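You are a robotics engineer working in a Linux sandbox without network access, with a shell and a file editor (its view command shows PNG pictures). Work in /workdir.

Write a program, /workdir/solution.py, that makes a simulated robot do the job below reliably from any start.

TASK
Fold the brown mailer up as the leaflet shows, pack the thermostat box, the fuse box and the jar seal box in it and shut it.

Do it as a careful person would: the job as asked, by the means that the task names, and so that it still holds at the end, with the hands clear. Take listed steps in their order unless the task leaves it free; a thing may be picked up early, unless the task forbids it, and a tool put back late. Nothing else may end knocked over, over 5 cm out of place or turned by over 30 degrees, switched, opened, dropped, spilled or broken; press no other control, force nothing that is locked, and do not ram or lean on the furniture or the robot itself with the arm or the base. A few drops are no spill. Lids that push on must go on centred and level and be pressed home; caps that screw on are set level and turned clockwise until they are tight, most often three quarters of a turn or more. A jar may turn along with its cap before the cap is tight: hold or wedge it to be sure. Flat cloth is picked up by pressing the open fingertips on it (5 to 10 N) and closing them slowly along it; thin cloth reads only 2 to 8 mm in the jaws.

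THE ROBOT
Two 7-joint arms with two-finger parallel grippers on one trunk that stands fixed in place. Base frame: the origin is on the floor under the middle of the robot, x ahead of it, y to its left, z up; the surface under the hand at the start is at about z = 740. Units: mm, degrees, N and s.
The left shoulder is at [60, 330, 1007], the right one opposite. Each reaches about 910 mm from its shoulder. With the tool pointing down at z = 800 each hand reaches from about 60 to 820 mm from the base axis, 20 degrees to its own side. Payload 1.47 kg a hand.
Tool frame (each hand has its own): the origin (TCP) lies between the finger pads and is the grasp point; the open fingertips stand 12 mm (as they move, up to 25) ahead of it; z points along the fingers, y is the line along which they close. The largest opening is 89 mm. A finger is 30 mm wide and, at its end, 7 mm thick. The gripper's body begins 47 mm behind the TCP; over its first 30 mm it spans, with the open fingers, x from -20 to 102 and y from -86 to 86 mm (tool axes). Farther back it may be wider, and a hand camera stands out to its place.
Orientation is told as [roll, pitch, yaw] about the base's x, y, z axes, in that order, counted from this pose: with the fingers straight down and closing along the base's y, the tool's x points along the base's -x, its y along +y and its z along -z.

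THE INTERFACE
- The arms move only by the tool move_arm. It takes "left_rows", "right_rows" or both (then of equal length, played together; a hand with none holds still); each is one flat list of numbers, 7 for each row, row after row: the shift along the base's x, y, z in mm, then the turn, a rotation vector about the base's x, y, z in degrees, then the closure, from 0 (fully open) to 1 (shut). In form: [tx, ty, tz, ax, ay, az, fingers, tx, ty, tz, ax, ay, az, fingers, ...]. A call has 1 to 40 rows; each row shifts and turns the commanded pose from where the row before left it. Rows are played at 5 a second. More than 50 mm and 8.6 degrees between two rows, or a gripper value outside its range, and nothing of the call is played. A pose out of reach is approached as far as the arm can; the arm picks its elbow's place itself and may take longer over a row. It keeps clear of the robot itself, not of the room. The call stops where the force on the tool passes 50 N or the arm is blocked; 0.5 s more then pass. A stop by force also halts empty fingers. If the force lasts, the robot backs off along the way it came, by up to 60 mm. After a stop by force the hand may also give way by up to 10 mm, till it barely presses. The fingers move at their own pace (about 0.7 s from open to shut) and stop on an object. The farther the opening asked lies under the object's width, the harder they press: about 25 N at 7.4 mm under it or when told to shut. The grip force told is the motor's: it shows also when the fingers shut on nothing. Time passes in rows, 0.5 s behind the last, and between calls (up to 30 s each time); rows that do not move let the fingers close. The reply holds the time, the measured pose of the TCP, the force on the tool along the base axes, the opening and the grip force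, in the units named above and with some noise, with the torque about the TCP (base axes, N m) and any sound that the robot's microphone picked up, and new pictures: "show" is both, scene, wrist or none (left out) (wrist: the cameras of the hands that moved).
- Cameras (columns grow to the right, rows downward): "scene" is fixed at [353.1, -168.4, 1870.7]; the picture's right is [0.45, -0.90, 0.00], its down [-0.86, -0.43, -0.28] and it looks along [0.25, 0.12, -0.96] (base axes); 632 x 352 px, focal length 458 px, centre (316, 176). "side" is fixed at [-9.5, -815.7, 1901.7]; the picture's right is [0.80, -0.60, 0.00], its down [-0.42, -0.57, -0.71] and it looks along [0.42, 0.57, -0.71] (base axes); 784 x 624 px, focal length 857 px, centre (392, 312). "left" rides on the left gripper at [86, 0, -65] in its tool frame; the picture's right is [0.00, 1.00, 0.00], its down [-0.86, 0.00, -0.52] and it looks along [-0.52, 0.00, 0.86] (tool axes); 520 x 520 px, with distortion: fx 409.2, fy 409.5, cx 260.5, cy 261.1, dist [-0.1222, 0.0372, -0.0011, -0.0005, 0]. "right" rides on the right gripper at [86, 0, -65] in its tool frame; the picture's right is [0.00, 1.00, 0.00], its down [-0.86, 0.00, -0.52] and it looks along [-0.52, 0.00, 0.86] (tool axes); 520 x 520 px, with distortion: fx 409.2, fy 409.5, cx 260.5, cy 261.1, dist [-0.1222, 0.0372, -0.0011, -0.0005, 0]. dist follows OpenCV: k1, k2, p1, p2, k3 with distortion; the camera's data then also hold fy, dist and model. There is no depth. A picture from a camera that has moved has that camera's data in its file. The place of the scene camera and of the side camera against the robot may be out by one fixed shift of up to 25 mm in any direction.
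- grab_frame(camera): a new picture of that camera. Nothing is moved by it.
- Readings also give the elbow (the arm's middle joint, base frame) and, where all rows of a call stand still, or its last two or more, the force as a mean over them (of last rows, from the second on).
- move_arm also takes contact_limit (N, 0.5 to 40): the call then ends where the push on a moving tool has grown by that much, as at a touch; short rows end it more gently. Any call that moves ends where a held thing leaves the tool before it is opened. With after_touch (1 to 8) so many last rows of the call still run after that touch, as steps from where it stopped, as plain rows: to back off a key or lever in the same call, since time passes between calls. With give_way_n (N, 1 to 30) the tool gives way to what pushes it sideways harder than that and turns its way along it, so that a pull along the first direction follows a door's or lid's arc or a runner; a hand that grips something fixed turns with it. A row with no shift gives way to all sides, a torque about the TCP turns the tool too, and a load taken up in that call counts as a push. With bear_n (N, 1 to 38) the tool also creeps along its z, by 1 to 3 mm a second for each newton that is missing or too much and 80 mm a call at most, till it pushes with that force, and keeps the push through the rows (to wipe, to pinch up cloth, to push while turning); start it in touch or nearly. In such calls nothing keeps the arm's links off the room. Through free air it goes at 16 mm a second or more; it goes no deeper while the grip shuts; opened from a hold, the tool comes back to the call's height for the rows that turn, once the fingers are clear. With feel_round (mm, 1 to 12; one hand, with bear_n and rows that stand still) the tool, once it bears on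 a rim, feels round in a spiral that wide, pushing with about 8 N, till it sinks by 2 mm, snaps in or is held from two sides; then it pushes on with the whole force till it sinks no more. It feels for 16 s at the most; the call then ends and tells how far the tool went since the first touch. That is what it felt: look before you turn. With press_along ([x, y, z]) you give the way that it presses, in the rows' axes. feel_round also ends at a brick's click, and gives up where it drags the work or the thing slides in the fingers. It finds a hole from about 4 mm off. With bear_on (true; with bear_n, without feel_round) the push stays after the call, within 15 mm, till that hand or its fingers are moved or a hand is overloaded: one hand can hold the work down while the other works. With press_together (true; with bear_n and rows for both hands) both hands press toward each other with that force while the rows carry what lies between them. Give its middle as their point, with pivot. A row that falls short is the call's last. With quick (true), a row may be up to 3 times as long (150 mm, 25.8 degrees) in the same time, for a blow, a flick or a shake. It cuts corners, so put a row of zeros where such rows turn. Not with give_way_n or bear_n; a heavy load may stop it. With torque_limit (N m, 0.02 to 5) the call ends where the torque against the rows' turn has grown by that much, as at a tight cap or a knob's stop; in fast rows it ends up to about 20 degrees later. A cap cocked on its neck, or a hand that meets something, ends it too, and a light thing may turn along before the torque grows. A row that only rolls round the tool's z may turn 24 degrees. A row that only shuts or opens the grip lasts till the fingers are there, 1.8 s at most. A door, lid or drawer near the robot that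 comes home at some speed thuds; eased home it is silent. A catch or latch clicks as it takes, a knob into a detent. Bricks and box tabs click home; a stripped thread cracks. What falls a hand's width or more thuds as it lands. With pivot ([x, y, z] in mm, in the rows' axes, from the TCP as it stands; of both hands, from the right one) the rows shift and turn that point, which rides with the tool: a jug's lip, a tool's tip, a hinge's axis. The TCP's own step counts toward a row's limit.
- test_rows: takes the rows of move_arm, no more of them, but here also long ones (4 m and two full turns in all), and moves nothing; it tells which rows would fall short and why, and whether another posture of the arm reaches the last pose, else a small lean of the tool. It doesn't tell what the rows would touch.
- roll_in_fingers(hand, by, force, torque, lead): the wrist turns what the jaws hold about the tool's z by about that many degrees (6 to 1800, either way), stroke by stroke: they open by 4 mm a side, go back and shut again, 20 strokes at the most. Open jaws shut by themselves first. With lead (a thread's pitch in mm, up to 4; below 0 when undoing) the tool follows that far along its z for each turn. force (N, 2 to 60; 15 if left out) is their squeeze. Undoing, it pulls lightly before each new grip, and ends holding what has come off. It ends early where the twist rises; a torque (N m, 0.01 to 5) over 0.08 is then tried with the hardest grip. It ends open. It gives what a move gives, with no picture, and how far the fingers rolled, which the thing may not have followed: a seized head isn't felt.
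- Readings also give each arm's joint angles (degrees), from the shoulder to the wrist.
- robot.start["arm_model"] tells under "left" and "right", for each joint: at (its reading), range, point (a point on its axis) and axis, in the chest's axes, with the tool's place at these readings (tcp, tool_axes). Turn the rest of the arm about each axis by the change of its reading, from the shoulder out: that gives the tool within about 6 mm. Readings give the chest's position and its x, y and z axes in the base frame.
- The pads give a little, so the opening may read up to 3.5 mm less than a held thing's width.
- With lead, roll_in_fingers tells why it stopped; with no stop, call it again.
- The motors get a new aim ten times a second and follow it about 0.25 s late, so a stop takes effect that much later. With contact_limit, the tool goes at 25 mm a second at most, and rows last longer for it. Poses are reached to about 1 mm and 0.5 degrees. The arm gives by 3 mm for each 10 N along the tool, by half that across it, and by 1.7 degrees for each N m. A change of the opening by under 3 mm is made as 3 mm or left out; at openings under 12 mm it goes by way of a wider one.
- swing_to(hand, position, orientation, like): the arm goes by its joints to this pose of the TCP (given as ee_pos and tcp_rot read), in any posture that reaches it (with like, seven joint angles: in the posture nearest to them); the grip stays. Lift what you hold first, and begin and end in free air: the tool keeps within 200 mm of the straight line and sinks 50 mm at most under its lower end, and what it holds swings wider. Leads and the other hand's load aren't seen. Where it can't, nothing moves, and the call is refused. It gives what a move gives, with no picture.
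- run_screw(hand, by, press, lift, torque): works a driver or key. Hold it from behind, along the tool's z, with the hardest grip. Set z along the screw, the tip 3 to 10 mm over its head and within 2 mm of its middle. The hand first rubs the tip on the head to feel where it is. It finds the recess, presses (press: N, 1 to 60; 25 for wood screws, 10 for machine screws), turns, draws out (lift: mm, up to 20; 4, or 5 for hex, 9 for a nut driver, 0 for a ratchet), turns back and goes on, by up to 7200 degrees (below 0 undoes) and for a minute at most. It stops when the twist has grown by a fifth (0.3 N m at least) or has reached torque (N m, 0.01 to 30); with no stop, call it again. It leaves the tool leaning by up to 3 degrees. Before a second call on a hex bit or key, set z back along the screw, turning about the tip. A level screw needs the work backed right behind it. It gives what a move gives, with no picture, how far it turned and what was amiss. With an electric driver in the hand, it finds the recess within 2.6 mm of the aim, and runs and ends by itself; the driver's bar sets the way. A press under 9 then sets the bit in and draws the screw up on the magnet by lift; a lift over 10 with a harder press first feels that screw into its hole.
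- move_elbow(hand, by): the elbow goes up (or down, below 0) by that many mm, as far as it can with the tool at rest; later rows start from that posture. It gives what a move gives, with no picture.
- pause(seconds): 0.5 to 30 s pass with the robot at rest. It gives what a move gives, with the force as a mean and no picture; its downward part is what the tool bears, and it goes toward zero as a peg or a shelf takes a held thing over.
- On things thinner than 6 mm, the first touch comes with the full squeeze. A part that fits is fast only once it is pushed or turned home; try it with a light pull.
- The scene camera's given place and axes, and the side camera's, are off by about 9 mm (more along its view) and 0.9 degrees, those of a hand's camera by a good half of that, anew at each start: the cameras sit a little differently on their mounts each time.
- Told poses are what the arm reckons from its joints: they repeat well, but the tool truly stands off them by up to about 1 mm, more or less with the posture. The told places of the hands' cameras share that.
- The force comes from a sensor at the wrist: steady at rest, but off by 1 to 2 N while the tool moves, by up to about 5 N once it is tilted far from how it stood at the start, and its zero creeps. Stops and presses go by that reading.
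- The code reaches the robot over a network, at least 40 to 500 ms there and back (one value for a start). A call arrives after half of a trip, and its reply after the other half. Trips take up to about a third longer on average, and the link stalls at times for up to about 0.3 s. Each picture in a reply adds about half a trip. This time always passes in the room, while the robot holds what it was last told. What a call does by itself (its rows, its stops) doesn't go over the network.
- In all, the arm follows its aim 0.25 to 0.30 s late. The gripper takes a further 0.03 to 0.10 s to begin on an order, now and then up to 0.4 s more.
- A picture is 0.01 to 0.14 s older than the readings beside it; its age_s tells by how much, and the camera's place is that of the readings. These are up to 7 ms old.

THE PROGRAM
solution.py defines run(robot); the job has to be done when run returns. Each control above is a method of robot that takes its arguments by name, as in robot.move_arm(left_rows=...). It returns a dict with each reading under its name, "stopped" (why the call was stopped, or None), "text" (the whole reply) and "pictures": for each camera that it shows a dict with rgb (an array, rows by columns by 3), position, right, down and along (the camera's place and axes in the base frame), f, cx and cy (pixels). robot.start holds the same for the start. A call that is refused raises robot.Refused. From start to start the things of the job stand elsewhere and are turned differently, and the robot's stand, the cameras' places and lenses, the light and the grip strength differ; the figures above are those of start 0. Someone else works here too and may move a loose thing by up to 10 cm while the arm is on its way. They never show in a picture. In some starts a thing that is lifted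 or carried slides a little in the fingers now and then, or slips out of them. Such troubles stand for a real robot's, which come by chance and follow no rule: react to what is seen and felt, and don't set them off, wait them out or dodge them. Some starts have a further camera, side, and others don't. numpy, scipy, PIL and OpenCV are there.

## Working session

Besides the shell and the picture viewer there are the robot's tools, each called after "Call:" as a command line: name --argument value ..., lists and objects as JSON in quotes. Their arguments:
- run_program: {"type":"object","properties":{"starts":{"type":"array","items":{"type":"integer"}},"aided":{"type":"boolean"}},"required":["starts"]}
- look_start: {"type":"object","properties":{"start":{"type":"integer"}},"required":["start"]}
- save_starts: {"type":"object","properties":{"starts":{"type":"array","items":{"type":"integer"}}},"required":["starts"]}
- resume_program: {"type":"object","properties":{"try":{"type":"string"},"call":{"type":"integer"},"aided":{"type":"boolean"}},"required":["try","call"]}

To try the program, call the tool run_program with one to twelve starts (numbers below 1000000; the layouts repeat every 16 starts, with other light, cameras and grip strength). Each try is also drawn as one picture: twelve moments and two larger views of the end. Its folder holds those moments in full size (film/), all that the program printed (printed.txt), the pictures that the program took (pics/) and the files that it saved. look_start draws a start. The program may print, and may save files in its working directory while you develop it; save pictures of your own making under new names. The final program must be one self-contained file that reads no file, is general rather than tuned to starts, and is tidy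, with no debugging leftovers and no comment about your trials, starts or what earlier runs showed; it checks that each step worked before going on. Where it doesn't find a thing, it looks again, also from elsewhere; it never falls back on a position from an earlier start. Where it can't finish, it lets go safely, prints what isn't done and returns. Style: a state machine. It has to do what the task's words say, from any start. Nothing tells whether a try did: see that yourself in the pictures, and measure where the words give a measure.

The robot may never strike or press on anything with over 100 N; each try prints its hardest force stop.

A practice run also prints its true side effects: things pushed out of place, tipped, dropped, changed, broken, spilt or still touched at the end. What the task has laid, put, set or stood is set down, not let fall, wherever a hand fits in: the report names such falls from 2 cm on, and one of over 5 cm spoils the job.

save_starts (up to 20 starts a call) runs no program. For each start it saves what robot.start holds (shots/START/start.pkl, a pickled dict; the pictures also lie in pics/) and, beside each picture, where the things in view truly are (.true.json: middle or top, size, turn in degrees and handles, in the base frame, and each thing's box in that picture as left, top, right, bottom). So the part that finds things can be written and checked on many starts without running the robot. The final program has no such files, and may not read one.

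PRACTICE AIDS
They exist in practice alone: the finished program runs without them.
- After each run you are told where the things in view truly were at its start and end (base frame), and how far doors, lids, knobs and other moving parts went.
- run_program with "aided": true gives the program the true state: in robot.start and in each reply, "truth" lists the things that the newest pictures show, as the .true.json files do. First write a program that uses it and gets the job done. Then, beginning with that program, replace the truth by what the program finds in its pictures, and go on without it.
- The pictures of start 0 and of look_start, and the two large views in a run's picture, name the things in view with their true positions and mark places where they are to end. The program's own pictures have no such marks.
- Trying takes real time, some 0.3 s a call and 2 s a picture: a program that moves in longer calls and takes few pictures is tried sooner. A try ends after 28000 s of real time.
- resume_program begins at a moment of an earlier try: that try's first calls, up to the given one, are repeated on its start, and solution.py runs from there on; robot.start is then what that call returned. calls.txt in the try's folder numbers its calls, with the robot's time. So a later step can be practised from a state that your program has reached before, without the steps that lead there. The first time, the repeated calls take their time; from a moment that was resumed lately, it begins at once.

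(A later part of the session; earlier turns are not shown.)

Call:
run_program --starts '[192,193,194,198,200,201,204,205]'

```text
start 192: the program ran to its end; ended at 934 s after 425 calls; force stops 2, the hardest at 74 N; side effects: none; picture: runs/092_start192/film.png
truly, at the start (base frame, mm): brown mailer middle [551.0, 137.0, 741.0], turned -112.0 degrees; thermostat box middle [724.0, -325.0, 758.0], turned -130.0 degrees; brown mailer inside top [555.0, 135.0, 743.0], turned -112.0 degrees; fuse box middle [663.0, -273.0, 758.0], turned -130.0 degrees; jar seal box middle [602.0, -222.0, 758.0], turned -130.0 degrees; brown mailer front wall middle [480.0, 166.0, 741.0], turned to 0.0 degrees (shut 90.0, open 0.0); brown mailer right front ear middle [438.0, 63.0, 741.0], turned to -0.0 degrees (shut 90.0, open 0.0); brown mailer right outer wall middle [505.0, 23.0, 741.0], turned to -0.0 degrees (shut 90.0, open 0.0); brown mailer right wall top middle [493.0, -7.0, 741.0], turned to -0.0 degrees (shut 90.0, open 0.0); brown mailer left front ear middle [523.0, 268.0, 741.0], turned to -0.0 degrees (shut 90.0, open 0.0); brown mailer right inner wall middle [481.0, -36.0, 741.0], turned to -0.0 degrees (shut 90.0, open 0.0); brown mailer back wall middle [624.0, 107.0, 741.0], turned to -0.0 degrees (shut 90.0, open 0.0); brown mailer right back ear middle [580.0, 5.0, 741.0], turned to 0.0 degrees (shut 90.0, open 0.0); brown mailer left outer wall middle [598.0, 250.0, 741.0], turned to -0.0 degrees (shut 90.0, open 0.0); brown mailer left wall top middle [610.0, 280.0, 741.0], turned to -0.0 degrees (shut 90.0, open 0.0); brown mailer left back ear middle [664.0, 210.0, 741.0], turned to 0.0 degrees (shut 90.0, open 0.0)
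truly, at the end (base frame, mm): brown mailer middle [559.0, 200.0, 741.0], turned -73.0 degrees; thermostat box middle [724.0, -325.0, 758.0], turned -130.0 degrees; brown mailer inside top [562.0, 201.0, 743.0], turned -73.0 degrees; fuse box middle [663.0, -273.0, 758.0], turned -130.0 degrees; jar seal box middle [602.0, -222.0, 758.0], turned -130.0 degrees; blue plug middle [580.0, -539.0, 746.0], turned 90.0 degrees; blue plug middle [580.0, -581.0, 746.0], turned 90.0 degrees; yellow plug middle [580.0, -624.0, 746.0], turned 90.0 degrees; brown mailer left wall top middle [521.0, 325.0, 790.0], turned to 17.5 degrees (shut 90.0, open 0.0); brown mailer left inner wall middle [527.0, 305.0, 811.0], turned to 72.2 degrees (shut 90.0, open 0.0); brown mailer left lid wing middle [593.0, 317.0, 846.0], turned to -17.0 degrees (shut 90.0, open 0.0); yellow plug middle [580.0, -666.0, 746.0], turned 90.0 degrees; brown mailer left outer wall middle [526.0, 307.0, 764.0], turned to 51.9 degrees (shut 90.0, open 0.0); brown mailer left front ear middle [502.0, 280.0, 771.0], turned to 82.3 degrees (shut 90.0, open 0.0); blue lead middle [669.0, -560.0, 743.0]; brown mailer left back ear middle [562.0, 299.0, 772.0], turned to 79.7 degrees (shut 90.0, open 0.0)
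truly, parts that move: brown mailer front wall turns from 90 (shut) to 0 (open) degrees: 0 at the start, 0 to 149.4 on the way, 83.4 at the end; brown mailer right front ear turns from 90 (shut) to 0 (open) degrees: -0 at the start, -36.7 to 157.4 on the way, 84 at the end; brown mailer right outer wall turns from 90 (shut) to 0 (open) degrees: -0 at the start, -0 to 6.7 on the way, 0.4 at the end; brown mailer right wall top turns from 90 (shut) to 0 (open) degrees: -0 at the start, -0.1 to 1.7 on the way, 0.8 at the end; brown mailer left front ear turns from 90 (shut) to 0 (open) degrees: -0 at the start, -36.7 to 154.4 on the way, 82.3 at the end; brown mailer right inner wall turns from 90 (shut) to 0 (open) degrees: -0 at the start, -0 to 1.2 on the way, 0.9 at the end; brown mailer back wall turns from 90 (shut) to 0 (open) degrees: -0 at the start, -0.4 to 92.9 on the way, 81.6 at the end; brown mailer right back ear turns from 90 (shut) to 0 (open) degrees: 0 at the start, -12.7 to 144.8 on the way, 76.3 at the end
back wall: the left hand has not got the card
left side: the left hand stopped: stopped in row 5 (left hand): the force on the tool passed its limit at 74 N (the readings are from after the stop); the commanded pose is now the measured one
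left side: the left hand stopped: stopped in row 5 (left hand): the force on the tool passed its limit at 63 N (the readings are from after the stop); the commanded pose is now the measured one
left side: the inner wall does not lie against the outer one
left side: the inner wall does not lie against the outer one
left side: the inner wall does not lie against the outer one
Not done: left side and the steps after it.

start 193: the program ran to its end; ended at 974 s after 454 calls; force stops 0; side effects: none; picture: runs/092_start193/film.png
truly, at the start (base frame, mm): brown mailer middle [603.0, 178.0, 741.0], turned -85.0 degrees; thermostat box middle [866.0, -160.0, 758.0], turned -98.0 degrees; brown mailer inside top [607.0, 178.0, 743.0], turned -85.0 degrees; fuse box middle [787.0, -149.0, 758.0], turned -98.0 degrees; jar seal box middle [708.0, -138.0, 758.0], turned -98.0 degrees; brown mailer front wall middle [526.0, 172.0, 741.0], turned to 0.0 degrees (shut 90.0, open 0.0); brown mailer left front ear middle [518.0, 282.0, 741.0], turned to -0.0 degrees (shut 90.0, open 0.0); brown mailer left outer wall middle [594.0, 300.0, 741.0], turned to -0.0 degrees (shut 90.0, open 0.0); brown mailer right front ear middle [536.0, 61.0, 741.0], turned to -0.0 degrees (shut 90.0, open 0.0); brown mailer left wall top middle [591.0, 332.0, 741.0], turned to -0.0 degrees (shut 90.0, open 0.0); brown mailer left inner wall middle [588.0, 363.0, 741.0], turned to -0.0 degrees (shut 90.0, open 0.0); brown mailer right outer wall middle [613.0, 56.0, 741.0], turned to -0.0 degrees (shut 90.0, open 0.0); brown mailer right inner wall middle [618.0, -8.0, 741.0], turned to -0.0 degrees (shut 90.0, open 0.0); brown mailer left back ear middle [671.0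, 295.0, 741.0], turned to 0.0 degrees (shut 90.0, open 0.0); brown mailer back wall middle [681.0, 184.0, 741.0], turned to -0.0 degrees (shut 90.0, open 0.0); blue plug middle [630.0, -389.0, 746.0], turned 90.0 degrees
truly, at the end (base frame, mm): brown mailer middle [568.0, 121.0, 741.0], turned -88.0 degrees; thermostat box middle [568.0, 128.0, 751.0], turned -179.0 degrees; brown mailer inside top [572.0, 121.0, 743.0], turned -88.0 degrees; fuse box middle [565.0, 170.0, 751.0], turned -178.0 degrees; jar seal box middle [567.0, 81.0, 751.0], turned -178.0 degrees; brown mailer right wall top middle [570.0, 31.0, 799.0], turned to 93.0 degrees (shut 90.0, open 0.0); brown mailer left wall top middle [565.0, 211.0, 799.0], turned to 93.0 degrees (shut 90.0, open 0.0); brown mailer right front ear middle [542.0, 30.0, 769.0], turned to 89.4 degrees (shut 90.0, open 0.0); brown mailer right outer wall middle [570.0, 27.0, 771.0], turned to 89.5 degrees (shut 90.0, open 0.0); brown mailer left outer wall middle [565.0, 214.0, 771.0], turned to 89.5 degrees (shut 90.0, open 0.0); brown mailer right lid wing middle [571.0, 38.0, 776.0], turned to 88.9 degrees (shut 90.0, open 0.0); brown mailer left lid wing middle [567.0, 203.0, 776.0], turned to 89.9 degrees (shut 90.0, open 0.0); brown mailer right inner wall middle [570.0, 34.0, 771.0], turned to 86.3 degrees (shut 90.0, open 0.0); brown mailer left inner wall middle [565.0, 207.0, 771.0], turned to 86.3 degrees (shut 90.0, open 0.0); brown mailer left front ear middle [537.0, 210.0, 769.0], turned to 89.4 degrees (shut 90.0, open 0.0); brown mailer left back ear middle [592.0, 212.0, 769.0], turned to 89.4 degrees (shut 90.0, open 0.0)
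truly, parts that move: brown mailer front wall turns from 90 (shut) to 0 (open) degrees: 0 at the start, 0 to 147.5 on the way, 89.1 at the end; brown mailer left front ear turns from 90 (shut) to 0 (open) degrees: -0 at the start, -29.3 to 154 on the way, 89.4 at the end; brown mailer left outer wall turns from 90 (shut) to 0 (open) degrees: -0 at the start, -0 to 90.4 on the way, 89.5 at the end; brown mailer right front ear turns from 90 (shut) to 0 (open) degrees: -0 at the start, -29.3 to 157.9 on the way, 89.4 at the end; brown mailer left wall top turns from 90 (shut) to 0 (open) degrees: -0 at the start, -0 to 97.6 on the way, 93 at the end; brown mailer left inner wall turns from 90 (shut) to 0 (open) degrees: -0 at the start, -0 to 110 on the way, 86.3 at the end; brown mailer right outer wall turns from 90 (shut) to 0 (open) degrees: -0 at the start, -7.9 to 90.4 on the way, 89.5 at the end; brown mailer right inner wall turns from 90 (shut) to 0 (open) degrees: -0 at the start, -0 to 110.1 on the way, 86.3 at the end
pack: the right hand stopped: stopped in row 11 (right hand): the held thing left the tool; the commanded pose is now the measured one
The mailer is folded, packed and shut.

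start 194: the program ran to its end; ended at 891 s after 393 calls; force stops 0; side effects: none; picture: runs/092_start194/film.png
truly, at the start (base frame, mm): brown mailer middle [636.0, 218.0, 741.0], turned -104.0 degrees; thermostat box middle [735.0, -251.0, 758.0], turned 173.0 degrees; brown mailer inside top [640.0, 217.0, 743.0], turned -104.0 degrees; fuse box middle [745.0, -171.0, 758.0], turned 173.0 degrees; jar seal box middle [754.0, -92.0, 758.0], turned 173.0 degrees; brown mailer right front ear middle [535.0, 128.0, 741.0], turned to -0.0 degrees (shut 90.0, open 0.0); brown mailer front wall middle [560.0, 236.0, 741.0], turned to 0.0 degrees (shut 90.0, open 0.0); brown mailer right outer wall middle [607.0, 99.0, 741.0], turned to -0.0 degrees (shut 90.0, open 0.0); brown mailer right wall top middle [599.0, 67.0, 741.0], turned to -0.0 degrees (shut 90.0, open 0.0); brown mailer right inner wall middle [591.0, 37.0, 741.0], turned to -0.0 degrees (shut 90.0, open 0.0); brown mailer left front ear middle [588.0, 344.0, 741.0], turned to -0.0 degrees (shut 90.0, open 0.0); blue plug middle [630.0, -439.0, 746.0], turned 90.0 degrees; brown mailer right back ear middle [684.0, 92.0, 741.0], turned to 0.0 degrees (shut 90.0, open 0.0); spares order board middle [745.0, -166.0, 745.0], turned 173.0 degrees; brown mailer back wall middle [712.0, 199.0, 741.0], turned to -0.0 degrees (shut 90.0, open 0.0); brown mailer left outer wall middle [665.0, 337.0, 741.0], turned to -0.0 degrees (shut 90.0, open 0.0)
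truly, at the end (base frame, mm): brown mailer middle [568.0, 123.0, 741.0], turned -88.0 degrees; thermostat box middle [572.0, 124.0, 751.0], turned -178.0 degrees; brown mailer inside top [572.0, 123.0, 743.0], turned -88.0 degrees; fuse box middle [569.0, 168.0, 751.0], turned -177.0 degrees; jar seal box middle [573.0, 83.0, 751.0], turned -179.0 degrees; brown mailer right wall top middle [571.0, 32.0, 799.0], turned to 92.6 degrees (shut 90.0, open 0.0); brown mailer left wall top middle [564.0, 213.0, 799.0], turned to 92.4 degrees (shut 90.0, open 0.0); brown mailer right front ear middle [543.0, 32.0, 769.0], turned to 89.4 degrees (shut 90.0, open 0.0); brown mailer left outer wall middle [564.0, 216.0, 771.0], turned to 89.5 degrees (shut 90.0, open 0.0); brown mailer right outer wall middle [571.0, 29.0, 771.0], turned to 89.5 degrees (shut 90.0, open 0.0); brown mailer left lid wing middle [566.0, 205.0, 776.0], turned to 88.9 degrees (shut 90.0, open 0.0); brown mailer right lid wing middle [572.0, 41.0, 776.0], turned to 89.4 degrees (shut 90.0, open 0.0); brown mailer left inner wall middle [564.0, 209.0, 771.0], turned to 86.9 degrees (shut 90.0, open 0.0); brown mailer right inner wall middle [571.0, 36.0, 771.0], turned to 86.7 degrees (shut 90.0, open 0.0); brown mailer left front ear middle [536.0, 212.0, 769.0], turned to 89.4 degrees (shut 90.0, open 0.0); brown mailer left back ear middle [591.0, 214.0, 769.0], turned to 89.4 degrees (shut 90.0, open 0.0)
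truly, parts that move: brown mailer right front ear turns from 90 (shut) to 0 (open) degrees: -0 at the start, -32.6 to 157.2 on the way, 89.4 at the end; brown mailer front wall turns from 90 (shut) to 0 (open) degrees: 0 at the start, 0 to 148.3 on the way, 89.1 at the end; brown mailer right outer wall turns from 90 (shut) to 0 (open) degrees: -0 at the start, -7.1 to 90.4 on the way, 89.5 at the end; brown mailer right wall top turns from 90 (shut) to 0 (open) degrees: -0 at the start, -0.1 to 99.2 on the way, 92.6 at the end; brown mailer right inner wall turns from 90 (shut) to 0 (open) degrees: -0 at the start, -0 to 106.3 on the way, 86.7 at the end; brown mailer left front ear turns from 90 (shut) to 0 (open) degrees: -0 at the start, -32.6 to 154.1 on the way, 89.4 at the end; brown mailer right back ear turns from 90 (shut) to 0 (open) degrees: 0 at the start, -56.2 to 158.9 on the way, 89.4 at the end; brown mailer back wall turns from 90 (shut) to 0 (open) degrees: -0 at the start, -0 to 97.7 on the way, 91.3 at the end
    REACH #11 right hand out of reach, approached as far as the arm can: row 11 (row 11: joint 1 at its end (1 is at the shoulder); short by 4.0 mm and 5.0 degrees) [615.3 130.5 976.2] [175.3 -70.  -8
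The mailer is folded, packed and shut.

start 198: the program ran to its end; ended at 820 s after 393 calls; force stops 5, the hardest at 72 N; side effects: none; picture: runs/092_start198/film.png
truly, at the start (base frame, mm): brown mailer middle [574.0, 190.0, 741.0], turned -65.0 degrees; thermostat box middle [534.0, -219.0, 758.0], turned 122.0 degrees; brown mailer inside top [577.0, 191.0, 743.0], turned -65.0 degrees; fuse box middle [602.0, -176.0, 758.0], turned 122.0 degrees; jar seal box middle [670.0, -134.0, 758.0], turned 122.0 degrees; brown mailer left front ear middle [458.0, 258.0, 741.0], turned to -0.0 degrees (shut 90.0, open 0.0); brown mailer front wall middle [503.0, 157.0, 741.0], turned to 0.0 degrees (shut 90.0, open 0.0); brown mailer left outer wall middle [522.0, 301.0, 741.0], turned to -0.0 degrees (shut 90.0, open 0.0); brown mailer left wall top middle [509.0, 330.0, 741.0], turned to -0.0 degrees (shut 90.0, open 0.0); brown mailer left inner wall middle [495.0, 359.0, 741.0], turned to -0.0 degrees (shut 90.0, open 0.0); brown mailer left back ear middle [596.0, 323.0, 741.0], turned to 0.0 degrees (shut 90.0, open 0.0); brown mailer right front ear middle [551.0, 57.0, 741.0], turned to -0.0 degrees (shut 90.0, open 0.0); brown mailer back wall middle [645.0, 223.0, 741.0], turned to -0.0 degrees (shut 90.0, open 0.0); brown mailer right outer wall middle [626.0, 79.0, 741.0], turned to -0.0 degrees (shut 90.0, open 0.0); brown mailer left lid wing middle [670.0, 348.0, 741.0], turned to 0.0 degrees (shut 90.0, open 0.0); brown mailer right wall top middle [639.0, 49.0, 741.0], turned to -0.0 degrees (shut 90.0, open 0.0)
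truly, at the end (base frame, mm): brown mailer middle [569.0, 193.0, 741.0], turned -77.0 degrees; thermostat box middle [534.0, -219.0, 758.0], turned 122.0 degrees; brown mailer inside top [573.0, 194.0, 743.0], turned -77.0 degrees; fuse box middle [602.0, -176.0, 758.0], turned 122.0 degrees; jar seal box middle [670.0, -134.0, 758.0], turned 122.0 degrees; yellow plug middle [580.0, -524.0, 746.0], turned 90.0 degrees; yellow plug middle [580.0, -566.0, 746.0], turned 90.0 degrees; blue plug middle [580.0, -481.0, 746.0], turned 90.0 degrees; blue plug middle [580.0, -439.0, 746.0], turned 90.0 degrees; brown mailer left wall top middle [537.0, 330.0, 780.0], turned to 28.4 degrees (shut 90.0, open 0.0); brown mailer left inner wall middle [542.0, 310.0, 802.0], turned to 73.1 degrees (shut 90.0, open 0.0); brown mailer left lid wing middle [623.0, 310.0, 843.0], turned to -17.1 degrees (shut 90.0, open 0.0); brown mailer left outer wall middle [543.0, 306.0, 759.0], turned to 37.6 degrees (shut 90.0, open 0.0); yellow lead middle [669.0, -545.0, 743.0]; brown mailer left front ear middle [518.0, 276.0, 771.0], turned to 82.9 degrees (shut 90.0, open 0.0); blue lead middle [669.0, -460.0, 743.0]
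truly, parts that move: brown mailer left front ear turns from 90 (shut) to 0 (open) degrees: -0 at the start, -38 to 156 on the way, 82.9 at the end; brown mailer front wall turns from 90 (shut) to 0 (open) degrees: 0 at the start, 0 to 149.7 on the way, 83.4 at the end; brown mailer left outer wall turns from 90 (shut) to 0 (open) degrees: -0 at the start, -0 to 90.5 on the way, 37.6 at the end; brown mailer left wall top turns from 90 (shut) to 0 (open) degrees: -0 at the start, -0 to 61.5 on the way, 28.4 at the end; brown mailer left inner wall turns from 90 (shut) to 0 (open) degrees: -0 at the start, -0 to 124.5 on the way, 73.1 at the end; brown mailer left back ear turns from 90 (shut) to 0 (open) degrees: 0 at the start, -20 to 146.9 on the way, 68.2 at the end; brown mailer right front ear turns from 90 (shut) to 0 (open) degrees: -0 at the start, -38 to 156 on the way, 83.1 at the end; brown mailer back wall turns from 90 (shut) to 0 (open) degrees: -0 at the start, -0 to 92.9 on the way, 76.7 at the end
left side: the left hand stopped: stopped in row 5 (left hand): the force on the tool passed its limit at 69 N (the readings are from after the stop); the commanded pose is now the measured one
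left side: the left hand stopped: stopped in row 5 (left hand): the force on the tool passed its limit at 72 N (the readings are from after the stop); the commanded pose is now the measured one
left side: the left hand stopped: stopped in row 5 (left hand): the force on the tool passed its limit at 60 N (the readings are from after the stop); the commanded pose is now the measured one
left side: the left hand stopped: stopped in row 5 (left hand): the force on the tool passed its limit at 60 N (the readings are from after the stop); the commanded pose is now the measured one
left side: the left hand stopped: stopped in row 5 (left hand): the force on the tool passed its limit at 69 N (the readings are from after the stop); the commanded pose is now the measured one
Not done: left side and the steps after it.

start 200: the program ran to its end; ended at 1140 s after 501 calls; force stops 0; side effects: none; picture: runs/092_start200/film.png
truly, at the start (base frame, mm): brown mailer middle [583.0, 247.0, 741.0], turned -88.0 degrees; thermostat box middle [773.0, -192.0, 758.0], turned -116.0 degrees; brown mailer inside top [587.0, 248.0, 743.0], turned -88.0 degrees; fuse box middle [701.0, -157.0, 758.0], turned -116.0 degrees; jar seal box middle [629.0, -122.0, 758.0], turned -116.0 degrees; brown mailer front wall middle [505.0, 245.0, 741.0], turned to -0.0 degrees (shut 90.0, open 0.0); brown mailer left front ear middle [503.0, 356.0, 741.0], turned to -0.0 degrees (shut 90.0, open 0.0); brown mailer right front ear middle [510.0, 134.0, 741.0], turned to -0.0 degrees (shut 90.0, open 0.0); spares order board middle [697.0, -155.0, 745.0], turned -116.0 degrees; brown mailer right inner wall middle [589.0, 61.0, 741.0], turned to 0.0 degrees (shut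 90.0, open 0.0); brown mailer left outer wall middle [579.0, 370.0, 741.0], turned to -0.0 degrees (shut 90.0, open 0.0); brown mailer right outer wall middle [587.0, 125.0, 741.0], turned to -0.0 degrees (shut 90.0, open 0.0); brown mailer left wall top middle [578.0, 402.0, 741.0], turned to -0.0 degrees (shut 90.0, open 0.0); brown mailer right wall top middle [588.0, 93.0, 741.0], turned to -0.0 degrees (shut 90.0, open 0.0); brown mailer left inner wall middle [577.0, 434.0, 741.0], turned to -0.0 degrees (shut 90.0, open 0.0); brown mailer back wall middle [661.0, 250.0, 741.0], turned to -0.0 degrees (shut 90.0, open 0.0)
truly, at the end (base frame, mm): brown mailer middle [695.0, 121.0, 741.0], turned -84.0 degrees; thermostat box middle [696.0, 128.0, 751.0], turned -174.0 degrees; brown mailer inside top [699.0, 121.0, 743.0], turned -84.0 degrees; fuse box middle [689.0, 175.0, 751.0], turned -173.0 degrees; jar seal box middle [703.0, 75.0, 751.0], turned -174.0 degrees; yellow plug middle [630.0, -524.0, 746.0], turned 90.0 degrees; yellow plug middle [630.0, -566.0, 746.0], turned 90.0 degrees; blue plug middle [630.0, -481.0, 746.0], turned 90.0 degrees; blue plug middle [630.0, -439.0, 746.0], turned 90.0 degrees; yellow lead middle [719.0, -545.0, 743.0]; blue lead middle [719.0, -460.0, 743.0]; machine base middle [701.0, -750.0, 763.0], turned -90.0 degrees
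truly, parts that move: brown mailer front wall turns from 90 (shut) to 0 (open) degrees: -0 at the start, -0 to 148.7 on the way, 90.6 at the end; brown mailer left front ear turns from 90 (shut) to 0 (open) degrees: -0 at the start, -34.1 to 156.1 on the way, 89.4 at the end; brown mailer right front ear turns from 90 (shut) to 0 (open) degrees: -0 at the start, -34.1 to 157 on the way, 89.4 at the end; brown mailer right inner wall turns from 90 (shut) to 0 (open) degrees: 0 at the start, 0 to 103.9 on the way, 86.4 at the end; brown mailer left outer wall turns from 90 (shut) to 0 (open) degrees: -0 at the start, -0 to 90.4 on the way, 89.5 at the end; brown mailer right outer wall turns from 90 (shut) to 0 (open) degrees: -0 at the start, -1.3 to 90.4 on the way, 89.5 at the end; brown mailer left wall top turns from 90 (shut) to 0 (open) degrees: -0 at the start, -0 to 97.2 on the way, 92.7 at the end; brown mailer right wall top turns from 90 (shut) to 0 (open) degrees: -0 at the start, -0.1 to 99 on the way, 92.9 at the end
shut: the lid does not go down
shut: the tuck flap was not felt
shut: the tuck flap was not felt
shut: the tuck flap was not felt
shut: the tuck flap was not felt
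Not done: shut and the steps after it.

start 201: the program ran to its end; ended at 1147 s after 561 calls; force stops 0; side effects: none; picture: runs/092_start201/film.png
truly, at the start (base frame, mm): brown mailer middle [571.0, 224.0, 741.0], turned -92.0 degrees; thermostat box middle [732.0, 11.0, 758.0], turned -13.0 degrees; brown mailer inside top [575.0, 224.0, 743.0], turned -92.0 degrees; fuse box middle [714.0, -67.0, 758.0], turned -13.0 degrees; jar seal box middle [696.0, -145.0, 758.0], turned -13.0 degrees; brown mailer front wall middle [493.0, 226.0, 741.0], turned to 0.0 degrees (shut 90.0, open 0.0); brown mailer right front ear middle [491.0, 115.0, 741.0], turned to -0.0 degrees (shut 90.0, open 0.0); brown mailer left front ear middle [498.0, 337.0, 741.0], turned to -0.0 degrees (shut 90.0, open 0.0); brown mailer right outer wall middle [567.0, 101.0, 741.0], turned to -0.0 degrees (shut 90.0, open 0.0); brown mailer right wall top middle [566.0, 69.0, 741.0], turned to -0.0 degrees (shut 90.0, open 0.0); brown mailer left outer wall middle [575.0, 346.0, 741.0], turned to -0.0 degrees (shut 90.0, open 0.0); brown mailer right inner wall middle [565.0, 38.0, 741.0], turned to -0.0 degrees (shut 90.0, open 0.0); brown mailer back wall middle [649.0, 221.0, 741.0], turned to -0.0 degrees (shut 90.0, open 0.0); brown mailer left wall top middle [576.0, 379.0, 741.0], turned to -0.0 degrees (shut 90.0, open 0.0); brown mailer right back ear middle [644.0, 110.0, 741.0], turned to 0.0 degrees (shut 90.0, open 0.0); brown mailer left inner wall middle [577.0, 410.0, 741.0], turned to -0.0 degrees (shut 90.0, open 0.0)
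truly, at the end (base frame, mm): brown mailer middle [589.0, 108.0, 741.0], turned -82.0 degrees; thermostat box middle [597.0, 117.0, 751.0], turned 9.0 degrees; brown mailer inside top [593.0, 109.0, 743.0], turned -82.0 degrees; fuse box middle [594.0, 166.0, 751.0], turned 9.0 degrees; jar seal box middle [608.0, 63.0, 751.0], turned 10.0 degrees; yellow plug middle [580.0, -516.0, 746.0], turned 90.0 degrees; yellow plug middle [580.0, -474.0, 746.0], turned 90.0 degrees; blue plug middle [580.0, -431.0, 746.0], turned 90.0 degrees; blue plug middle [580.0, -389.0, 746.0], turned 90.0 degrees; yellow lead middle [669.0, -496.0, 743.0]; machine base middle [651.0, -700.0, 763.0], turned -90.0 degrees; blue lead middle [669.0, -411.0, 743.0]; brown mailer left wall top middle [577.0, 198.0, 799.0], turned to 92.8 degrees (shut 90.0, open 0.0); brown mailer left lid wing middle [574.0, 190.0, 799.0], turned to 88.3 degrees (shut 90.0, open 0.0); brown mailer left front ear middle [549.0, 194.0, 769.0], turned to 89.4 degrees (shut 90.0, open 0.0); brown mailer left outer wall middle [576.0, 201.0, 771.0], turned to 89.5 degrees (shut 90.0, open 0.0)
truly, parts that move: brown mailer front wall turns from 90 (shut) to 0 (open) degrees: 0 at the start, 0 to 149 on the way, 89.2 at the end; brown mailer right front ear turns from 90 (shut) to 0 (open) degrees: -0 at the start, -35 to 154.6 on the way, 89.4 at the end; brown mailer left front ear turns from 90 (shut) to 0 (open) degrees: -0 at the start, -35 to 156.7 on the way, 89.4 at the end; brown mailer right outer wall turns from 90 (shut) to 0 (open) degrees: -0 at the start, -2 to 90.4 on the way, 89.5 at the end; brown mailer right wall top turns from 90 (shut) to 0 (open) degrees: -0 at the start, -0.1 to 98.6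 on the way, 92.7 at the end; brown mailer left outer wall turns from 90 (shut) to 0 (open) degrees: -0 at the start, -0 to 90.4 on the way, 89.5 at the end; brown mailer right inner wall turns from 90 (shut) to 0 (open) degrees: -0 at the start, -0 to 110.3 on the way, 86.6 at the end; brown mailer back wall turns from 90 (shut) to 0 (open) degrees: -0 at the start, -0 to 160.6 on the way, 91.2 at the end
shut: the lid does not go down
shut: the tuck flap was not felt
shut: the tuck flap was not felt
shut: the lid does not go down
    LOST p131 sl [566.5 106.1   7.8] err  0.22 
shut: the mailer is not where it was
Not done: shut and the steps after it.

start 204: the program ran to its end; ended at 904 s after 416 calls; force stops 0; side effects: none; picture: runs/092_start204/film.png
truly, at the start (base frame, mm): brown mailer middle [536.0, 133.0, 741.0], turned -89.0 degrees; thermostat box middle [552.0, -220.0, 758.0], turned 2.0 degrees; brown mailer inside top [540.0, 133.0, 743.0], turned -89.0 degrees; fuse box middle [554.0, -299.0, 758.0], turned 2.0 degrees; jar seal box middle [556.0, -379.0, 758.0], turned 2.0 degrees; spares order board middle [554.0, -304.0, 745.0], turned 2.0 degrees; brown mailer front wall middle [458.0, 131.0, 741.0], turned to -0.0 degrees (shut 90.0, open 0.0); brown mailer right front ear middle [461.0, 20.0, 741.0], turned to -0.0 degrees (shut 90.0, open 0.0); brown mailer left front ear middle [457.0, 242.0, 741.0], turned to -0.0 degrees (shut 90.0, open 0.0); brown mailer right outer wall middle [538.0, 10.0, 741.0], turned to -0.0 degrees (shut 90.0, open 0.0); brown mailer right wall top middle [539.0, -22.0, 741.0], turned to -0.0 degrees (shut 90.0, open 0.0); brown mailer left outer wall middle [534.0, 255.0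, 741.0], turned to -0.0 degrees (shut 90.0, open 0.0); brown mailer back wall middle [614.0, 134.0, 741.0], turned to -0.0 degrees (shut 90.0, open 0.0); blue plug middle [580.0, -539.0, 746.0], turned 90.0 degrees; brown mailer right back ear middle [614.0, 23.0, 741.0], turned to 0.0 degrees (shut 90.0, open 0.0); brown mailer right inner wall middle [539.0, -54.0, 741.0], turned to 0.0 degrees (shut 90.0, open 0.0)
truly, at the end (base frame, mm): brown mailer middle [571.0, 113.0, 741.0], turned -87.0 degrees; thermostat box middle [572.0, 117.0, 751.0], turned 3.0 degrees; brown mailer inside top [575.0, 113.0, 743.0], turned -87.0 degrees; fuse box middle [571.0, 160.0, 751.0], turned 1.0 degrees; jar seal box middle [574.0, 68.0, 751.0], turned 4.0 degrees; brown mailer right wall top middle [576.0, 23.0, 799.0], turned to 92.8 degrees (shut 90.0, open 0.0); brown mailer left wall top middle [566.0, 203.0, 799.0], turned to 92.7 degrees (shut 90.0, open 0.0); brown mailer right front ear middle [548.0, 21.0, 769.0], turned to 89.4 degrees (shut 90.0, open 0.0); brown mailer right outer wall middle [576.0, 19.0, 771.0], turned to 89.5 degrees (shut 90.0, open 0.0); brown mailer right lid wing middle [577.0, 31.0, 776.0], turned to 88.9 degrees (shut 90.0, open 0.0); brown mailer left outer wall middle [566.0, 206.0, 771.0], turned to 89.5 degrees (shut 90.0, open 0.0); brown mailer left lid wing middle [568.0, 195.0, 776.0], turned to 89.8 degrees (shut 90.0, open 0.0); brown mailer right inner wall middle [576.0, 27.0, 771.0], turned to 86.5 degrees (shut 90.0, open 0.0); brown mailer left inner wall middle [566.0, 199.0, 771.0], turned to 86.6 degrees (shut 90.0, open 0.0); brown mailer left front ear middle [538.0, 201.0, 769.0], turned to 89.4 degrees (shut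 90.0, open 0.0); brown mailer left back ear middle [593.0, 204.0, 769.0], turned to 89.4 degrees (shut 90.0, open 0.0)
truly, parts that move: brown mailer front wall turns from 90 (shut) to 0 (open) degrees: -0 at the start, -0 to 149.3 on the way, 89.1 at the end; brown mailer right front ear turns from 90 (shut) to 0 (open) degrees: -0 at the start, -36.3 to 154.6 on the way, 89.4 at the end; brown mailer left front ear turns from 90 (shut) to 0 (open) degrees: -0 at the start, -36.3 to 155.5 on the way, 89.4 at the end; brown mailer right outer wall turns from 90 (shut) to 0 (open) degrees: -0 at the start, -5.7 to 90.4 on the way, 89.5 at the end; brown mailer right wall top turns from 90 (shut) to 0 (open) degrees: -0 at the start, -0.1 to 98.7 on the way, 92.8 at the end; brown mailer left outer wall turns from 90 (shut) to 0 (open) degrees: -0 at the start, -0 to 90.4 on the way, 89.5 at the end; brown mailer back wall turns from 90 (shut) to 0 (open) degrees: -0 at the start, -0 to 93.1 on the way, 91.3 at the end; brown mailer right back ear turns from 90 (shut) to 0 (open) degrees: 0 at the start, -51.5 to 150.5 on the way, 89.4 at the end
The mailer is folded, packed and shut.

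start 205: the program ran to its end; ended at 893 s after 398 calls; force stops 0; side effects: none; picture: runs/092_start205/film.png
truly, at the start (base frame, mm): brown mailer middle [655.0, 239.0, 741.0], turned -91.0 degrees; thermostat box middle [724.0, -70.0, 758.0], turned -7.0 degrees; brown mailer inside top [659.0, 239.0, 743.0], turned -91.0 degrees; fuse box middle [715.0, -149.0, 758.0], turned -7.0 degrees; jar seal box middle [706.0, -229.0, 758.0], turned -7.0 degrees; brown mailer left front ear middle [581.0, 352.0, 741.0], turned to -0.0 degrees (shut 90.0, open 0.0); brown mailer front wall middle [577.0, 241.0, 741.0], turned to 0.0 degrees (shut 90.0, open 0.0); brown mailer left outer wall middle [658.0, 362.0, 741.0], turned to -0.0 degrees (shut 90.0, open 0.0); brown mailer left wall top middle [658.0, 394.0, 741.0], turned to -0.0 degrees (shut 90.0, open 0.0); brown mailer left inner wall middle [659.0, 426.0, 741.0], turned to -0.0 degrees (shut 90.0, open 0.0); brown mailer left back ear middle [734.0, 349.0, 741.0], turned to 0.0 degrees (shut 90.0, open 0.0); brown mailer right front ear middle [575.0, 130.0, 741.0], turned to -0.0 degrees (shut 90.0, open 0.0); brown mailer back wall middle [733.0, 237.0, 741.0], turned to -0.0 degrees (shut 90.0, open 0.0); brown mailer right outer wall middle [652.0, 117.0, 741.0], turned to -0.0 degrees (shut 90.0, open 0.0); brown mailer left lid wing middle [812.0, 339.0, 741.0], turned to 0.0 degrees (shut 90.0, open 0.0); brown mailer right wall top middle [651.0, 85.0, 741.0], turned to -0.0 degrees (shut 90.0, open 0.0)
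truly, at the end (base frame, mm): brown mailer middle [607.0, 134.0, 741.0], turned -87.0 degrees; thermostat box middle [611.0, 141.0, 751.0], turned 2.0 degrees; brown mailer inside top [611.0, 134.0, 743.0], turned -87.0 degrees; fuse box middle [607.0, 183.0, 751.0], turned 2.0 degrees; jar seal box middle [613.0, 94.0, 751.0], turned 3.0 degrees; brown mailer right wall top middle [612.0, 44.0, 799.0], turned to 93.0 degrees (shut 90.0, open 0.0); brown mailer left wall top middle [602.0, 224.0, 799.0], turned to 92.4 degrees (shut 90.0, open 0.0); brown mailer right front ear middle [584.0, 42.0, 769.0], turned to 89.4 degrees (shut 90.0, open 0.0); brown mailer right outer wall middle [613.0, 41.0, 771.0], turned to 89.5 degrees (shut 90.0, open 0.0); brown mailer right lid wing middle [613.0, 52.0, 776.0], turned to 88.9 degrees (shut 90.0, open 0.0); brown mailer left outer wall middle [602.0, 227.0, 771.0], turned to 89.5 degrees (shut 90.0, open 0.0); brown mailer right inner wall middle [612.0, 48.0, 771.0], turned to 86.3 degrees (shut 90.0, open 0.0); brown mailer left lid wing middle [604.0, 216.0, 776.0], turned to 88.9 degrees (shut 90.0, open 0.0); brown mailer left inner wall middle [603.0, 220.0, 771.0], turned to 86.9 degrees (shut 90.0, open 0.0); brown mailer left front ear middle [574.0, 222.0, 769.0], turned to 89.4 degrees (shut 90.0, open 0.0); brown mailer left back ear middle [629.0, 225.0, 769.0], turned to 89.4 degrees (shut 90.0, open 0.0)
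truly, parts that move: brown mailer left front ear turns from 90 (shut) to 0 (open) degrees: -0 at the start, -30.4 to 155.1 on the way, 89.4 at the end; brown mailer front wall turns from 90 (shut) to 0 (open) degrees: 0 at the start, 0 to 147.8 on the way, 89.1 at the end; brown mailer left outer wall turns from 90 (shut) to 0 (open) degrees: -0 at the start, -0 to 90.4 on the way, 89.5 at the end; brown mailer left wall top turns from 90 (shut) to 0 (open) degrees: -0 at the start, -0 to 98.4 on the way, 92.4 at the end; brown mailer left inner wall turns from 90 (shut) to 0 (open) degrees: -0 at the start, -0 to 109.1 on the way, 86.9 at the end; brown mailer left back ear turns from 90 (shut) to 0 (open) degrees: 0 at the start, -73.5 to 149.8 on the way, 89.4 at the end; brown mailer right front ear turns from 90 (shut) to 0 (open) degrees: -0 at the start, -30.4 to 157.7 on the way, 89.4 at the end; brown mailer back wall turns from 90 (shut) to 0 (open) degrees: -0 at the start, -0 to 94.7 on the way, 91.3 at the end
The mailer is folded, packed and shut.
```

```bash
cd /workdir; for s in 192 198; do echo == $s; sed -n '/STATE back_wall/,/STATE left_side/p' runs/092_start$s/full.txt | cut -c1-170 | head -42; awk '/STATE left_side/{n++} n==1' runs/092_start$s/full.txt | cut -c1-170 | head -14; done
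```

```text
== 192
STATE back_wall t=167 #82 
    see p26 sl [555.3 204.9  19.8] err  0.97 
tilted t=183 #90 l [131.4 129.3  43.6] F [-0.  -0.1  0.5] gap 50.4 
level t=187 #92 r [-49.6 -30.7  31.2] F [ 0.9 -1.   0.4] gap 3.2 
late pinch t=191 #94 l [131.2  89.5  11.3] F [-1.1 -2.2  0.5] gap 5.6 
pinch t=193 #95 l [131.2  89.5  11.3] F [-1.  -2.4  0.3] gap 5.6 
back wall: the left hand has not got the card
    SWING left t=213 [  1.  -12.4 -28.7 122.6  -6.5  68.9  65. ] -> [  0.  -12.4 -27.9 122.5  -6.2  69.1  64.6] [-0.1  0.2  0.5] None
STATE back_wall t=213 #102 
    see p28 slr [553.5 208.2  20.5] err  0.93 B=-0 wL=19
    see p31 sr [554.  208.2  20.7] err  1.00 
pinch t=241 #113 r [-52.8 -29.5  31.2] F [0.1 0.1 0.2] gap 2.9 
    see p33 sl [554.4 207.6  20.8] err  0.96 
tilted t=250 #119 l [131.9 128.8  43.7] F [-0.1  0.   0.3] gap 50.4 
level t=255 #121 r [-49.1 -30.   32.1] F [ 0.3 -0.3  0.5] gap 3.2 
pinch t=259 #123 l [131.4  89.8  11. ] F [-1.6 -2.6  0.2] gap 3.6 
pin t=282 #135 r [   2.1 -184.7   12. ] F [-0.8 -0.  21.8] gap 0.0 
90 t=288 #136 l [46.9 95.1 85.3] F [-1.2 -1.2 -0.9] gap 7.6 
back t=294 #137 l [-20.2  90.6  52.4] F [-3.4  0.   8.9] gap 6.5 
back t=296 #138 l [-21.2  90.9  51.1] F [-3.9  1.3 15. ] gap 6.8 
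back t=297 #139 l [-22.   90.8  50.3] F [-4.9  3.6 21.2] gap 7.2 
back t=299 #140 l [-23.2  91.   48.7] F [-4.7  3.8 26.9] gap 7.9 
back t=300 #141 l [-24.4  90.9  47.4] F [-5.7  4.8 31.7] gap 8.5 
back t=302 #142 l [-25.7  90.9  45.9] F [-7.1  6.3 37. ] gap 8.8 
back pressed t=302 #142 l [-25.7  90.9  45.9] F [-7.1  6.3 37. ] gap 8.8 
    SWING left t=318 [  -7.2   11.6  -56.5  115.1   56.   107.5 -138.5] -> [  -9.8   11.2  -53.7  115.    55.5  107.2 -138.2] [0.3 0.2 0.2] None
    see p35 slr [540.9 206.4  25.3] err  0.84 B=81 wL=-15
STATE right_ears t=324 #153 
    see p38 sl [542.  204.9  25.4] err  0.95 
pinch t=338 #159 l [-52.   30.1  31.8] F [-0.4  0.2  1. ] gap 2.9 
    see p40 sr [553.4 206.2   3. ] err  0.82 eRB=0
   ear back [ 0.6 -1.6 -0.2]
   ear front [-0.9 -1.4 -0.3]
    see p42 sr [553.7 206.1   2.8] err  0.83 eRB=85
STATE left_ears t=380 #182 
    see p44 sr [553.7 206.3   2.8] err  0.87 
pinch t=398 #191 r [-50.2 -30.3  31.1] F [-0.  -0.1 -0.2] gap 2.9 
    SWING left t=410 [ -14.4   22.   -49.1  103.3   59.5  114.6 -139.7] -> [ -16.9   21.   -46.   103.4   58.7  113.5 -139.3] [ 0.1  0.2 -0.1] None
    see p46 sl [555.  204.5  14.9] err  0.93 eLB=-1
   ear back [ 0.7  1.6 -0.3]
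   ear front [-0.5  1.2  0.2]
    see p48 sl [555.  204.9  15. ] err  0.95 eLB=84
STATE left_side t=447 #217 
    see p50 sl [554.9 204.9  14.9] err  0.95 
nudge t=456 #222 l [ 41.2  54.9 110.6] F [-0.3 -1.   1.1] gap 0.0 
nudged t=458 #224 l [ 97.9 159.1 110.3] F [-1.5 -0.9  0.1] gap 0.0 
tilted t=468 #226 l [ -1.6 239.8  40.1] F [-0.4 -0.1 -0.1] gap 0.0 
level t=473 #228 r [-49.3 -30.6  31.8] F [-0.1 -0.5  0.6] gap 2.9 
rolled t=488 #233 l [-1.4 89.3 31.7] F [-1.  -0.2  3.8] gap 10.1 
released t=493 #236 l [-3.3 87.7 75.8] F [-0.4  0.6  0.8] gap 0.0 
touched t=496 #238 l [-3.5 87.6 71.4] F [-0.4 -0.1  1.4] gap 0.0 
pressed t=498 #239 l [-3.5 84.1 69.9] F [-5.8 -1.8 28.1] gap 0.0 
lifted t=499 #240 l [-3.8 87.5 97. ] F [ 0.  -0.6 -0.3] gap 0.0 
left side: the left hand stopped: stopped in row 5 (left hand): the force on the tool passed its limit at 74 N (the readings are from after the stop); the commanded pose 
    SWING left t=520 [ -1.8 -45.5  -7.  154.6 -13.4  41.   14.7] -> [ -2.5 -45.9  -6.4 154.9 -12.9  40.8  14.4] [-0.4  0.5 -0.2] None
== 198
STATE back_wall t=138 #70 
    see p22 sl [555.8 205.2  19.7] err  0.98 
tilted t=152 #77 l [131.9 129.4  43. ] F [0.1 0.2 0. ] gap 49.6 
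level t=156 #79 r [-49.4 -31.3  31.9] F [ 0.7 -0.7  0.1] gap 3.1 
pinch t=160 #81 l [130.8  89.1  11.3] F [-2.7 -1.   0. ] gap 5.1 
pin t=183 #93 r [   0.5 -185.6   12. ] F [-1.1 -0.7 21.2] gap 0.0 
90 t=188 #94 l [47.2 95.7 85.8] F [-0.1  1.4  0.6] gap 8.2 
back t=193 #95 l [-19.2  90.9  53.1] F [-2.3  1.6 11.1] gap 6.8 
back t=194 #96 l [-20.4  91.6  51.6] F [-3.5  2.9 17. ] gap 8.5 
back t=196 #97 l [-21.6  91.6  49.9] F [-4.4  5.4 21.9] gap 9.2 
back t=198 #98 l [-22.8  91.7  48.5] F [-5.1  6.3 27.2] gap 9.5 
back t=199 #99 l [-23.4  91.6  47.6] F [-5.   7.8 33.3] gap 7.5 
back t=201 #100 l [-24.1  91.   46.7] F [-5.9  7.9 40.2] gap 5.4 
back pressed t=201 #100 l [-24.1  91.   46.7] F [-5.9  7.9 40.2] gap 5.4 
    SWING left t=216 [  -8.6   13.8  -54.8  113.1   56.8  109.1 -138.8] -> [ -10.6   13.   -52.4  113.2   56.3  108.3 -138.1] [ 0.2 -0.3  0.5] None
    SWING right t=225 [  -2.8   15.7    0.4  106.3   68.2   77.3 -119.5] -> [  -3.7   15.8    1.5  106.2   68.    77.1 -119.7] [-0.4  0.5  0.3] None
    see p24 slr [542.9 204.7  23. ] err  0.89 B=82 wL=-19
STATE right_ears t=227 #114 
    see p27 sl [543.5 205.5  22.8] err  0.93 
pinch t=241 #120 l [-51.9  30.   31.4] F [-0.2 -0.  -0.2] gap 2.7 
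    see p29 sr [553.  204.6   3.2] err  0.88 eRB=-1
   ear back [ 1.1 -1.5 -0.4]
   ear front [-1.1 -1.3  0. ]
    see p31 sr [553.6 204.4   3.1] err  0.90 eRB=85
STATE left_ears t=281 #142 
    see p33 sr [554.2 205.2   3.1] err  0.91 
pinch t=297 #151 r [-50.9 -31.4  32. ] F [-0.3 -0.2  0.4] gap 2.7 
    see p35 sl [555.9 203.4  14.6] err  0.94 eLB=-3
   ear back [1.4 2.  0. ]
   ear front [-0.9  1.5  0.1]
    see p37 sl [556.2 203.5  14.6] err  0.96 eLB=85
STATE left_side t=340 #174 
STATE left_side t=340 #174 
    see p39 sl [556.1 203.5  14.6] err  0.95 
nudge t=348 #179 l [ 41.6  55.9 110.8] F [2.4 0.2 2. ] gap 0.0 
nudged t=351 #181 l [ 97.8 160.  110.6] F [ 0.5 -0.3 -0.1] gap 0.0 
tilted t=360 #183 l [ -1.4 239.8  40.1] F [ 0.4 -0.1  0. ] gap 0.0 
level t=365 #185 r [-50.1 -29.6  32. ] F [ 0.4 -0.7  1.2] gap 2.7 
rolled t=380 #190 l [-1.7 89.4 31.7] F [-0.3  0.1  2.5] gap 10.5 
released t=385 #193 l [-3.7 87.7 76.5] F [ 0.1 -0.1  0.1] gap 0.0 
touched t=387 #195 l [-4.  87.6 72.3] F [-0.1  0.1  0.9] gap 0.0 
pressed t=390 #196 l [-3.7 82.6 69.9] F [-5.9 -1.7 25.5] gap 0.0 
lifted t=390 #197 l [-3.6 87.8 96.8] F [ 0.1 -0.  -0.4] gap 0.0 
left side: the left hand stopped: stopped in row 5 (left hand): the force on the tool passed its limit at 69 N (the readings are from after the stop); the commanded pose 
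    SWING left t=411 [ -1.7 -44.2  -6.7 153.8 -13.7  40.6  15. ] -> [ -2.3 -44.4  -6.3 154.  -13.   40.6  14.4] [-0.2  0.3 -0.1] None
```

```bash
cd /workdir && for d in runs/092_start* runs/091_start* runs/086_start*; do echo -n "${d#runs/} "; awk '/STATE back_wall/{n=1} /STATE right_ears/{n=0} n' $d/full.txt | grep -E "^(90|back pressed|pinch.* l |    see.* B=)" | tail -4 | sed -E 's/t=[0-9]+ #[0-9]+ l //; s/ +/ /g; s/see p[0-9]+ slr \[[^]]*\] err (\[[^]]*\])?//; s/pinch \[[^]]*\] F \[[^]]*\]/pinch/; s/^90 \[[^]]*\] F \[[^]]*\]/90/' | tr '\n' '|' | cut -c1-170; echo; grep -h "^touched" $d/full.txt | head -2 | awk '{printf "   touched %s %s %s %s;", $5,$6,$7,$8}'; echo; done 2>&1 | grep -v '^$'
```

```text
092_start192 pinch gap 3.6 |90 gap 7.6 |back pressed [-25.7 90.9 45.9] F [-7.1 6.3 37. ] gap 8.8 | 0.84 B=81 wL=-15|
   touched [-3.5 87.6 71.4] F;   touched [-4.3 86.5 70.8] F;
092_start193 pinch gap 2.8 |90 gap 3.2 |back pressed [-28.7 87.3 36.7] F [-2.8 -1. 24.8] gap 3.2 | 0.86 B=95 wL=-18|
   touched [-3.7 87. 69.4] F;   touched [ -4.4 -86.4 68.9];
092_start194 pinch gap 2.9 |90 gap 3.2 |back pressed [-30.8 88.1 36.9] F [-4.8 3.3 32.3] gap 3.6 | 0.76 B=98 wL=-19|
   touched [-3.7 88.3 69.9] F;   touched [ -3.5 -88.1 68.3];
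092_start198 pinch gap 5.1 |90 gap 8.2 |back pressed [-24.1 91. 46.7] F [-5.9 7.9 40.2] gap 5.4 | 0.89 B=82 wL=-19|
   touched [-4. 87.6 72.3] F;   touched [-4.3 87.3 72. ];
092_start200 pinch gap 3.2 |90 gap 3.2 |back pressed [-28.1 87.8 35.2] F [-0.3 -4.3 17.9] gap 6.0 | 0.84 B=91 wL=-20|
   touched [-3.6 87.5 68. ];   touched [ -3.3 -88.8 69.1];
092_start201 pinch gap 2.7 |90 gap 3.2 |back pressed [-30. 88.6 33.3] F [-0.5 -3.1 17.3] gap 4.4 | 0.89 B=92 wL=-20|
   touched [-4. 88.3 69.4] F;   touched [ -3.4 -88.4 69.5];
092_start204 pinch gap 2.9 |90 gap 3.2 |back pressed [-28.4 88.8 37.6] F [-2.8 -1.2 19.8] gap 3.2 | 0.88 B=92 wL=-19|
   touched [-3.9 86.8 69.3] F;   touched [ -3.4 -87.5 69.3];
092_start205 pinch gap 3.2 |90 gap 3.2 |back pressed [-26.8 90. 34.5] F [ 1.1 -1.1 17. ] gap 4.0 | 0.84 B=94 wL=-19|
   touched [-3. 86.6 69.3] F;   touched [ -3.1 -86.2 69.3];
091_start100 pinch gap 3.2 |90 gap 3.2 |back pressed [-28.9 88.3 33. ] F [ 0.1 -3.1 17. ] gap 4.9 |  0.84 B=92 eLF=-2/-18 wL=-20|
   touched [-4.1 88.5 69.4] F;   touched [ -3.6 -87.9 69.2];
091_start101 pinch gap 3.2 |90 gap 6.1 |back pressed [-26.4 88.6 38.4] F [-2.4 2.2 36.9] gap 6.8 |  0.75 B=88 wL=-20|
   touched [-4.3 87.5 69.3] F;   touched [ -4.3 -88.2 69.5];
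091_start105 pinch gap 3.2 |90 gap 3.2 |back pressed [-25.6 91.3 38. ] F [-0.3 3. 18.1] gap 3.5 |  0.89 B=94 wL=-19|
   touched [-4. 87.6 69.5] F;   touched [ -3.2 -86.7 69.3];
091_start107 pinch gap 3.2 |90 gap 3.2 |back pressed [-27.5 89.8 33.2] F [-1. -0.5 15.5] gap 4.4 |  0.82 B=92 wL=-19|
   touched [-3.5 88.3 69.5] F;   touched [ -2.9 -88. 69.9];
091_start109 pinch gap 3.1 |90 gap 6.7 |back pressed [-28.3 88.8 40.2] F [-6.2 2.3 36.8] gap 6.7 |  0.85 B=88 eLB=-32/-15 wL=-21|
   touched [-2.7 87.8 69.7] F;   touched [ -4.2 -87.4 69.6];
091_start99 pinch gap 3.2 |90 gap 3.2 |back pressed [-28.1 87.2 37.4] F [-3.7 -0.7 39.5] gap 5.6 |  0.85 B=90 eLB=-26/-22 wL=-21|
   touched [-4.6 89.3 69.2] F;   touched [ -3.9 -87.9 69.4];
086_start10 pinch gap 3.1 |90 gap 3.1 |back pressed [-27. 90.2 34.8] F [ 2.1 -1.9 14.8] gap 5.9 |  0.80 B=94 wL=-19|
   touched [-3.9 88.1 68.6] F;   touched [ -3.9 -87.6 69.1];
086_start11 pinch gap 2.9 |90 gap 3.2 |back pressed [-28.8 88.8 36.4] F [-1.7 -0.9 23.2] gap 3.2 |  0.73 B=96 wL=-17|
   touched [-3.1 86.5 69.6] F;   touched [ -4.4 -86.4 67.3];
086_start14 pinch gap 3.1 |90 gap 6.7 |back pressed [-28.3 87.8 36.8] F [-6.7 2.1 26. ] gap 3.1 |  0.91 B=91 wL=-21|
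   touched [-3.3 87.1 69.5] F;   touched [ -4.7 -86.8 68.4];
086_start15 pinch gap 3.1 |90 gap 3.6 |back pressed [-26.3 90. 38.4] F [-3.5 2.9 38.8] gap 6.5 |  0.91 B=90 wL=-20|
   touched [-3.9 87.2 69.2] F;   touched [ -4.5 -87.9 69.6];
086_start7 pinch gap 3.2 |90 gap 7.2 |back pressed [-29. 88.3 39.3] F [-2.6 0.1 38.2] gap 8.1 |  0.86 B=88 wL=-18|
   touched [-3.1 88.2 70.3] F;   touched [ -4.7 -85.9 68.6];
086_start9 pinch gap 3.2 |90 gap 6.7 |back pressed [-28.4 88.2 39.8] F [-5.7 1. 39.9] gap 6.4 |  0.87 B=88 wL=-20|
   touched [-3.7 87.7 69.3] F;   touched [ -3.6 -88.3 69.8];
```

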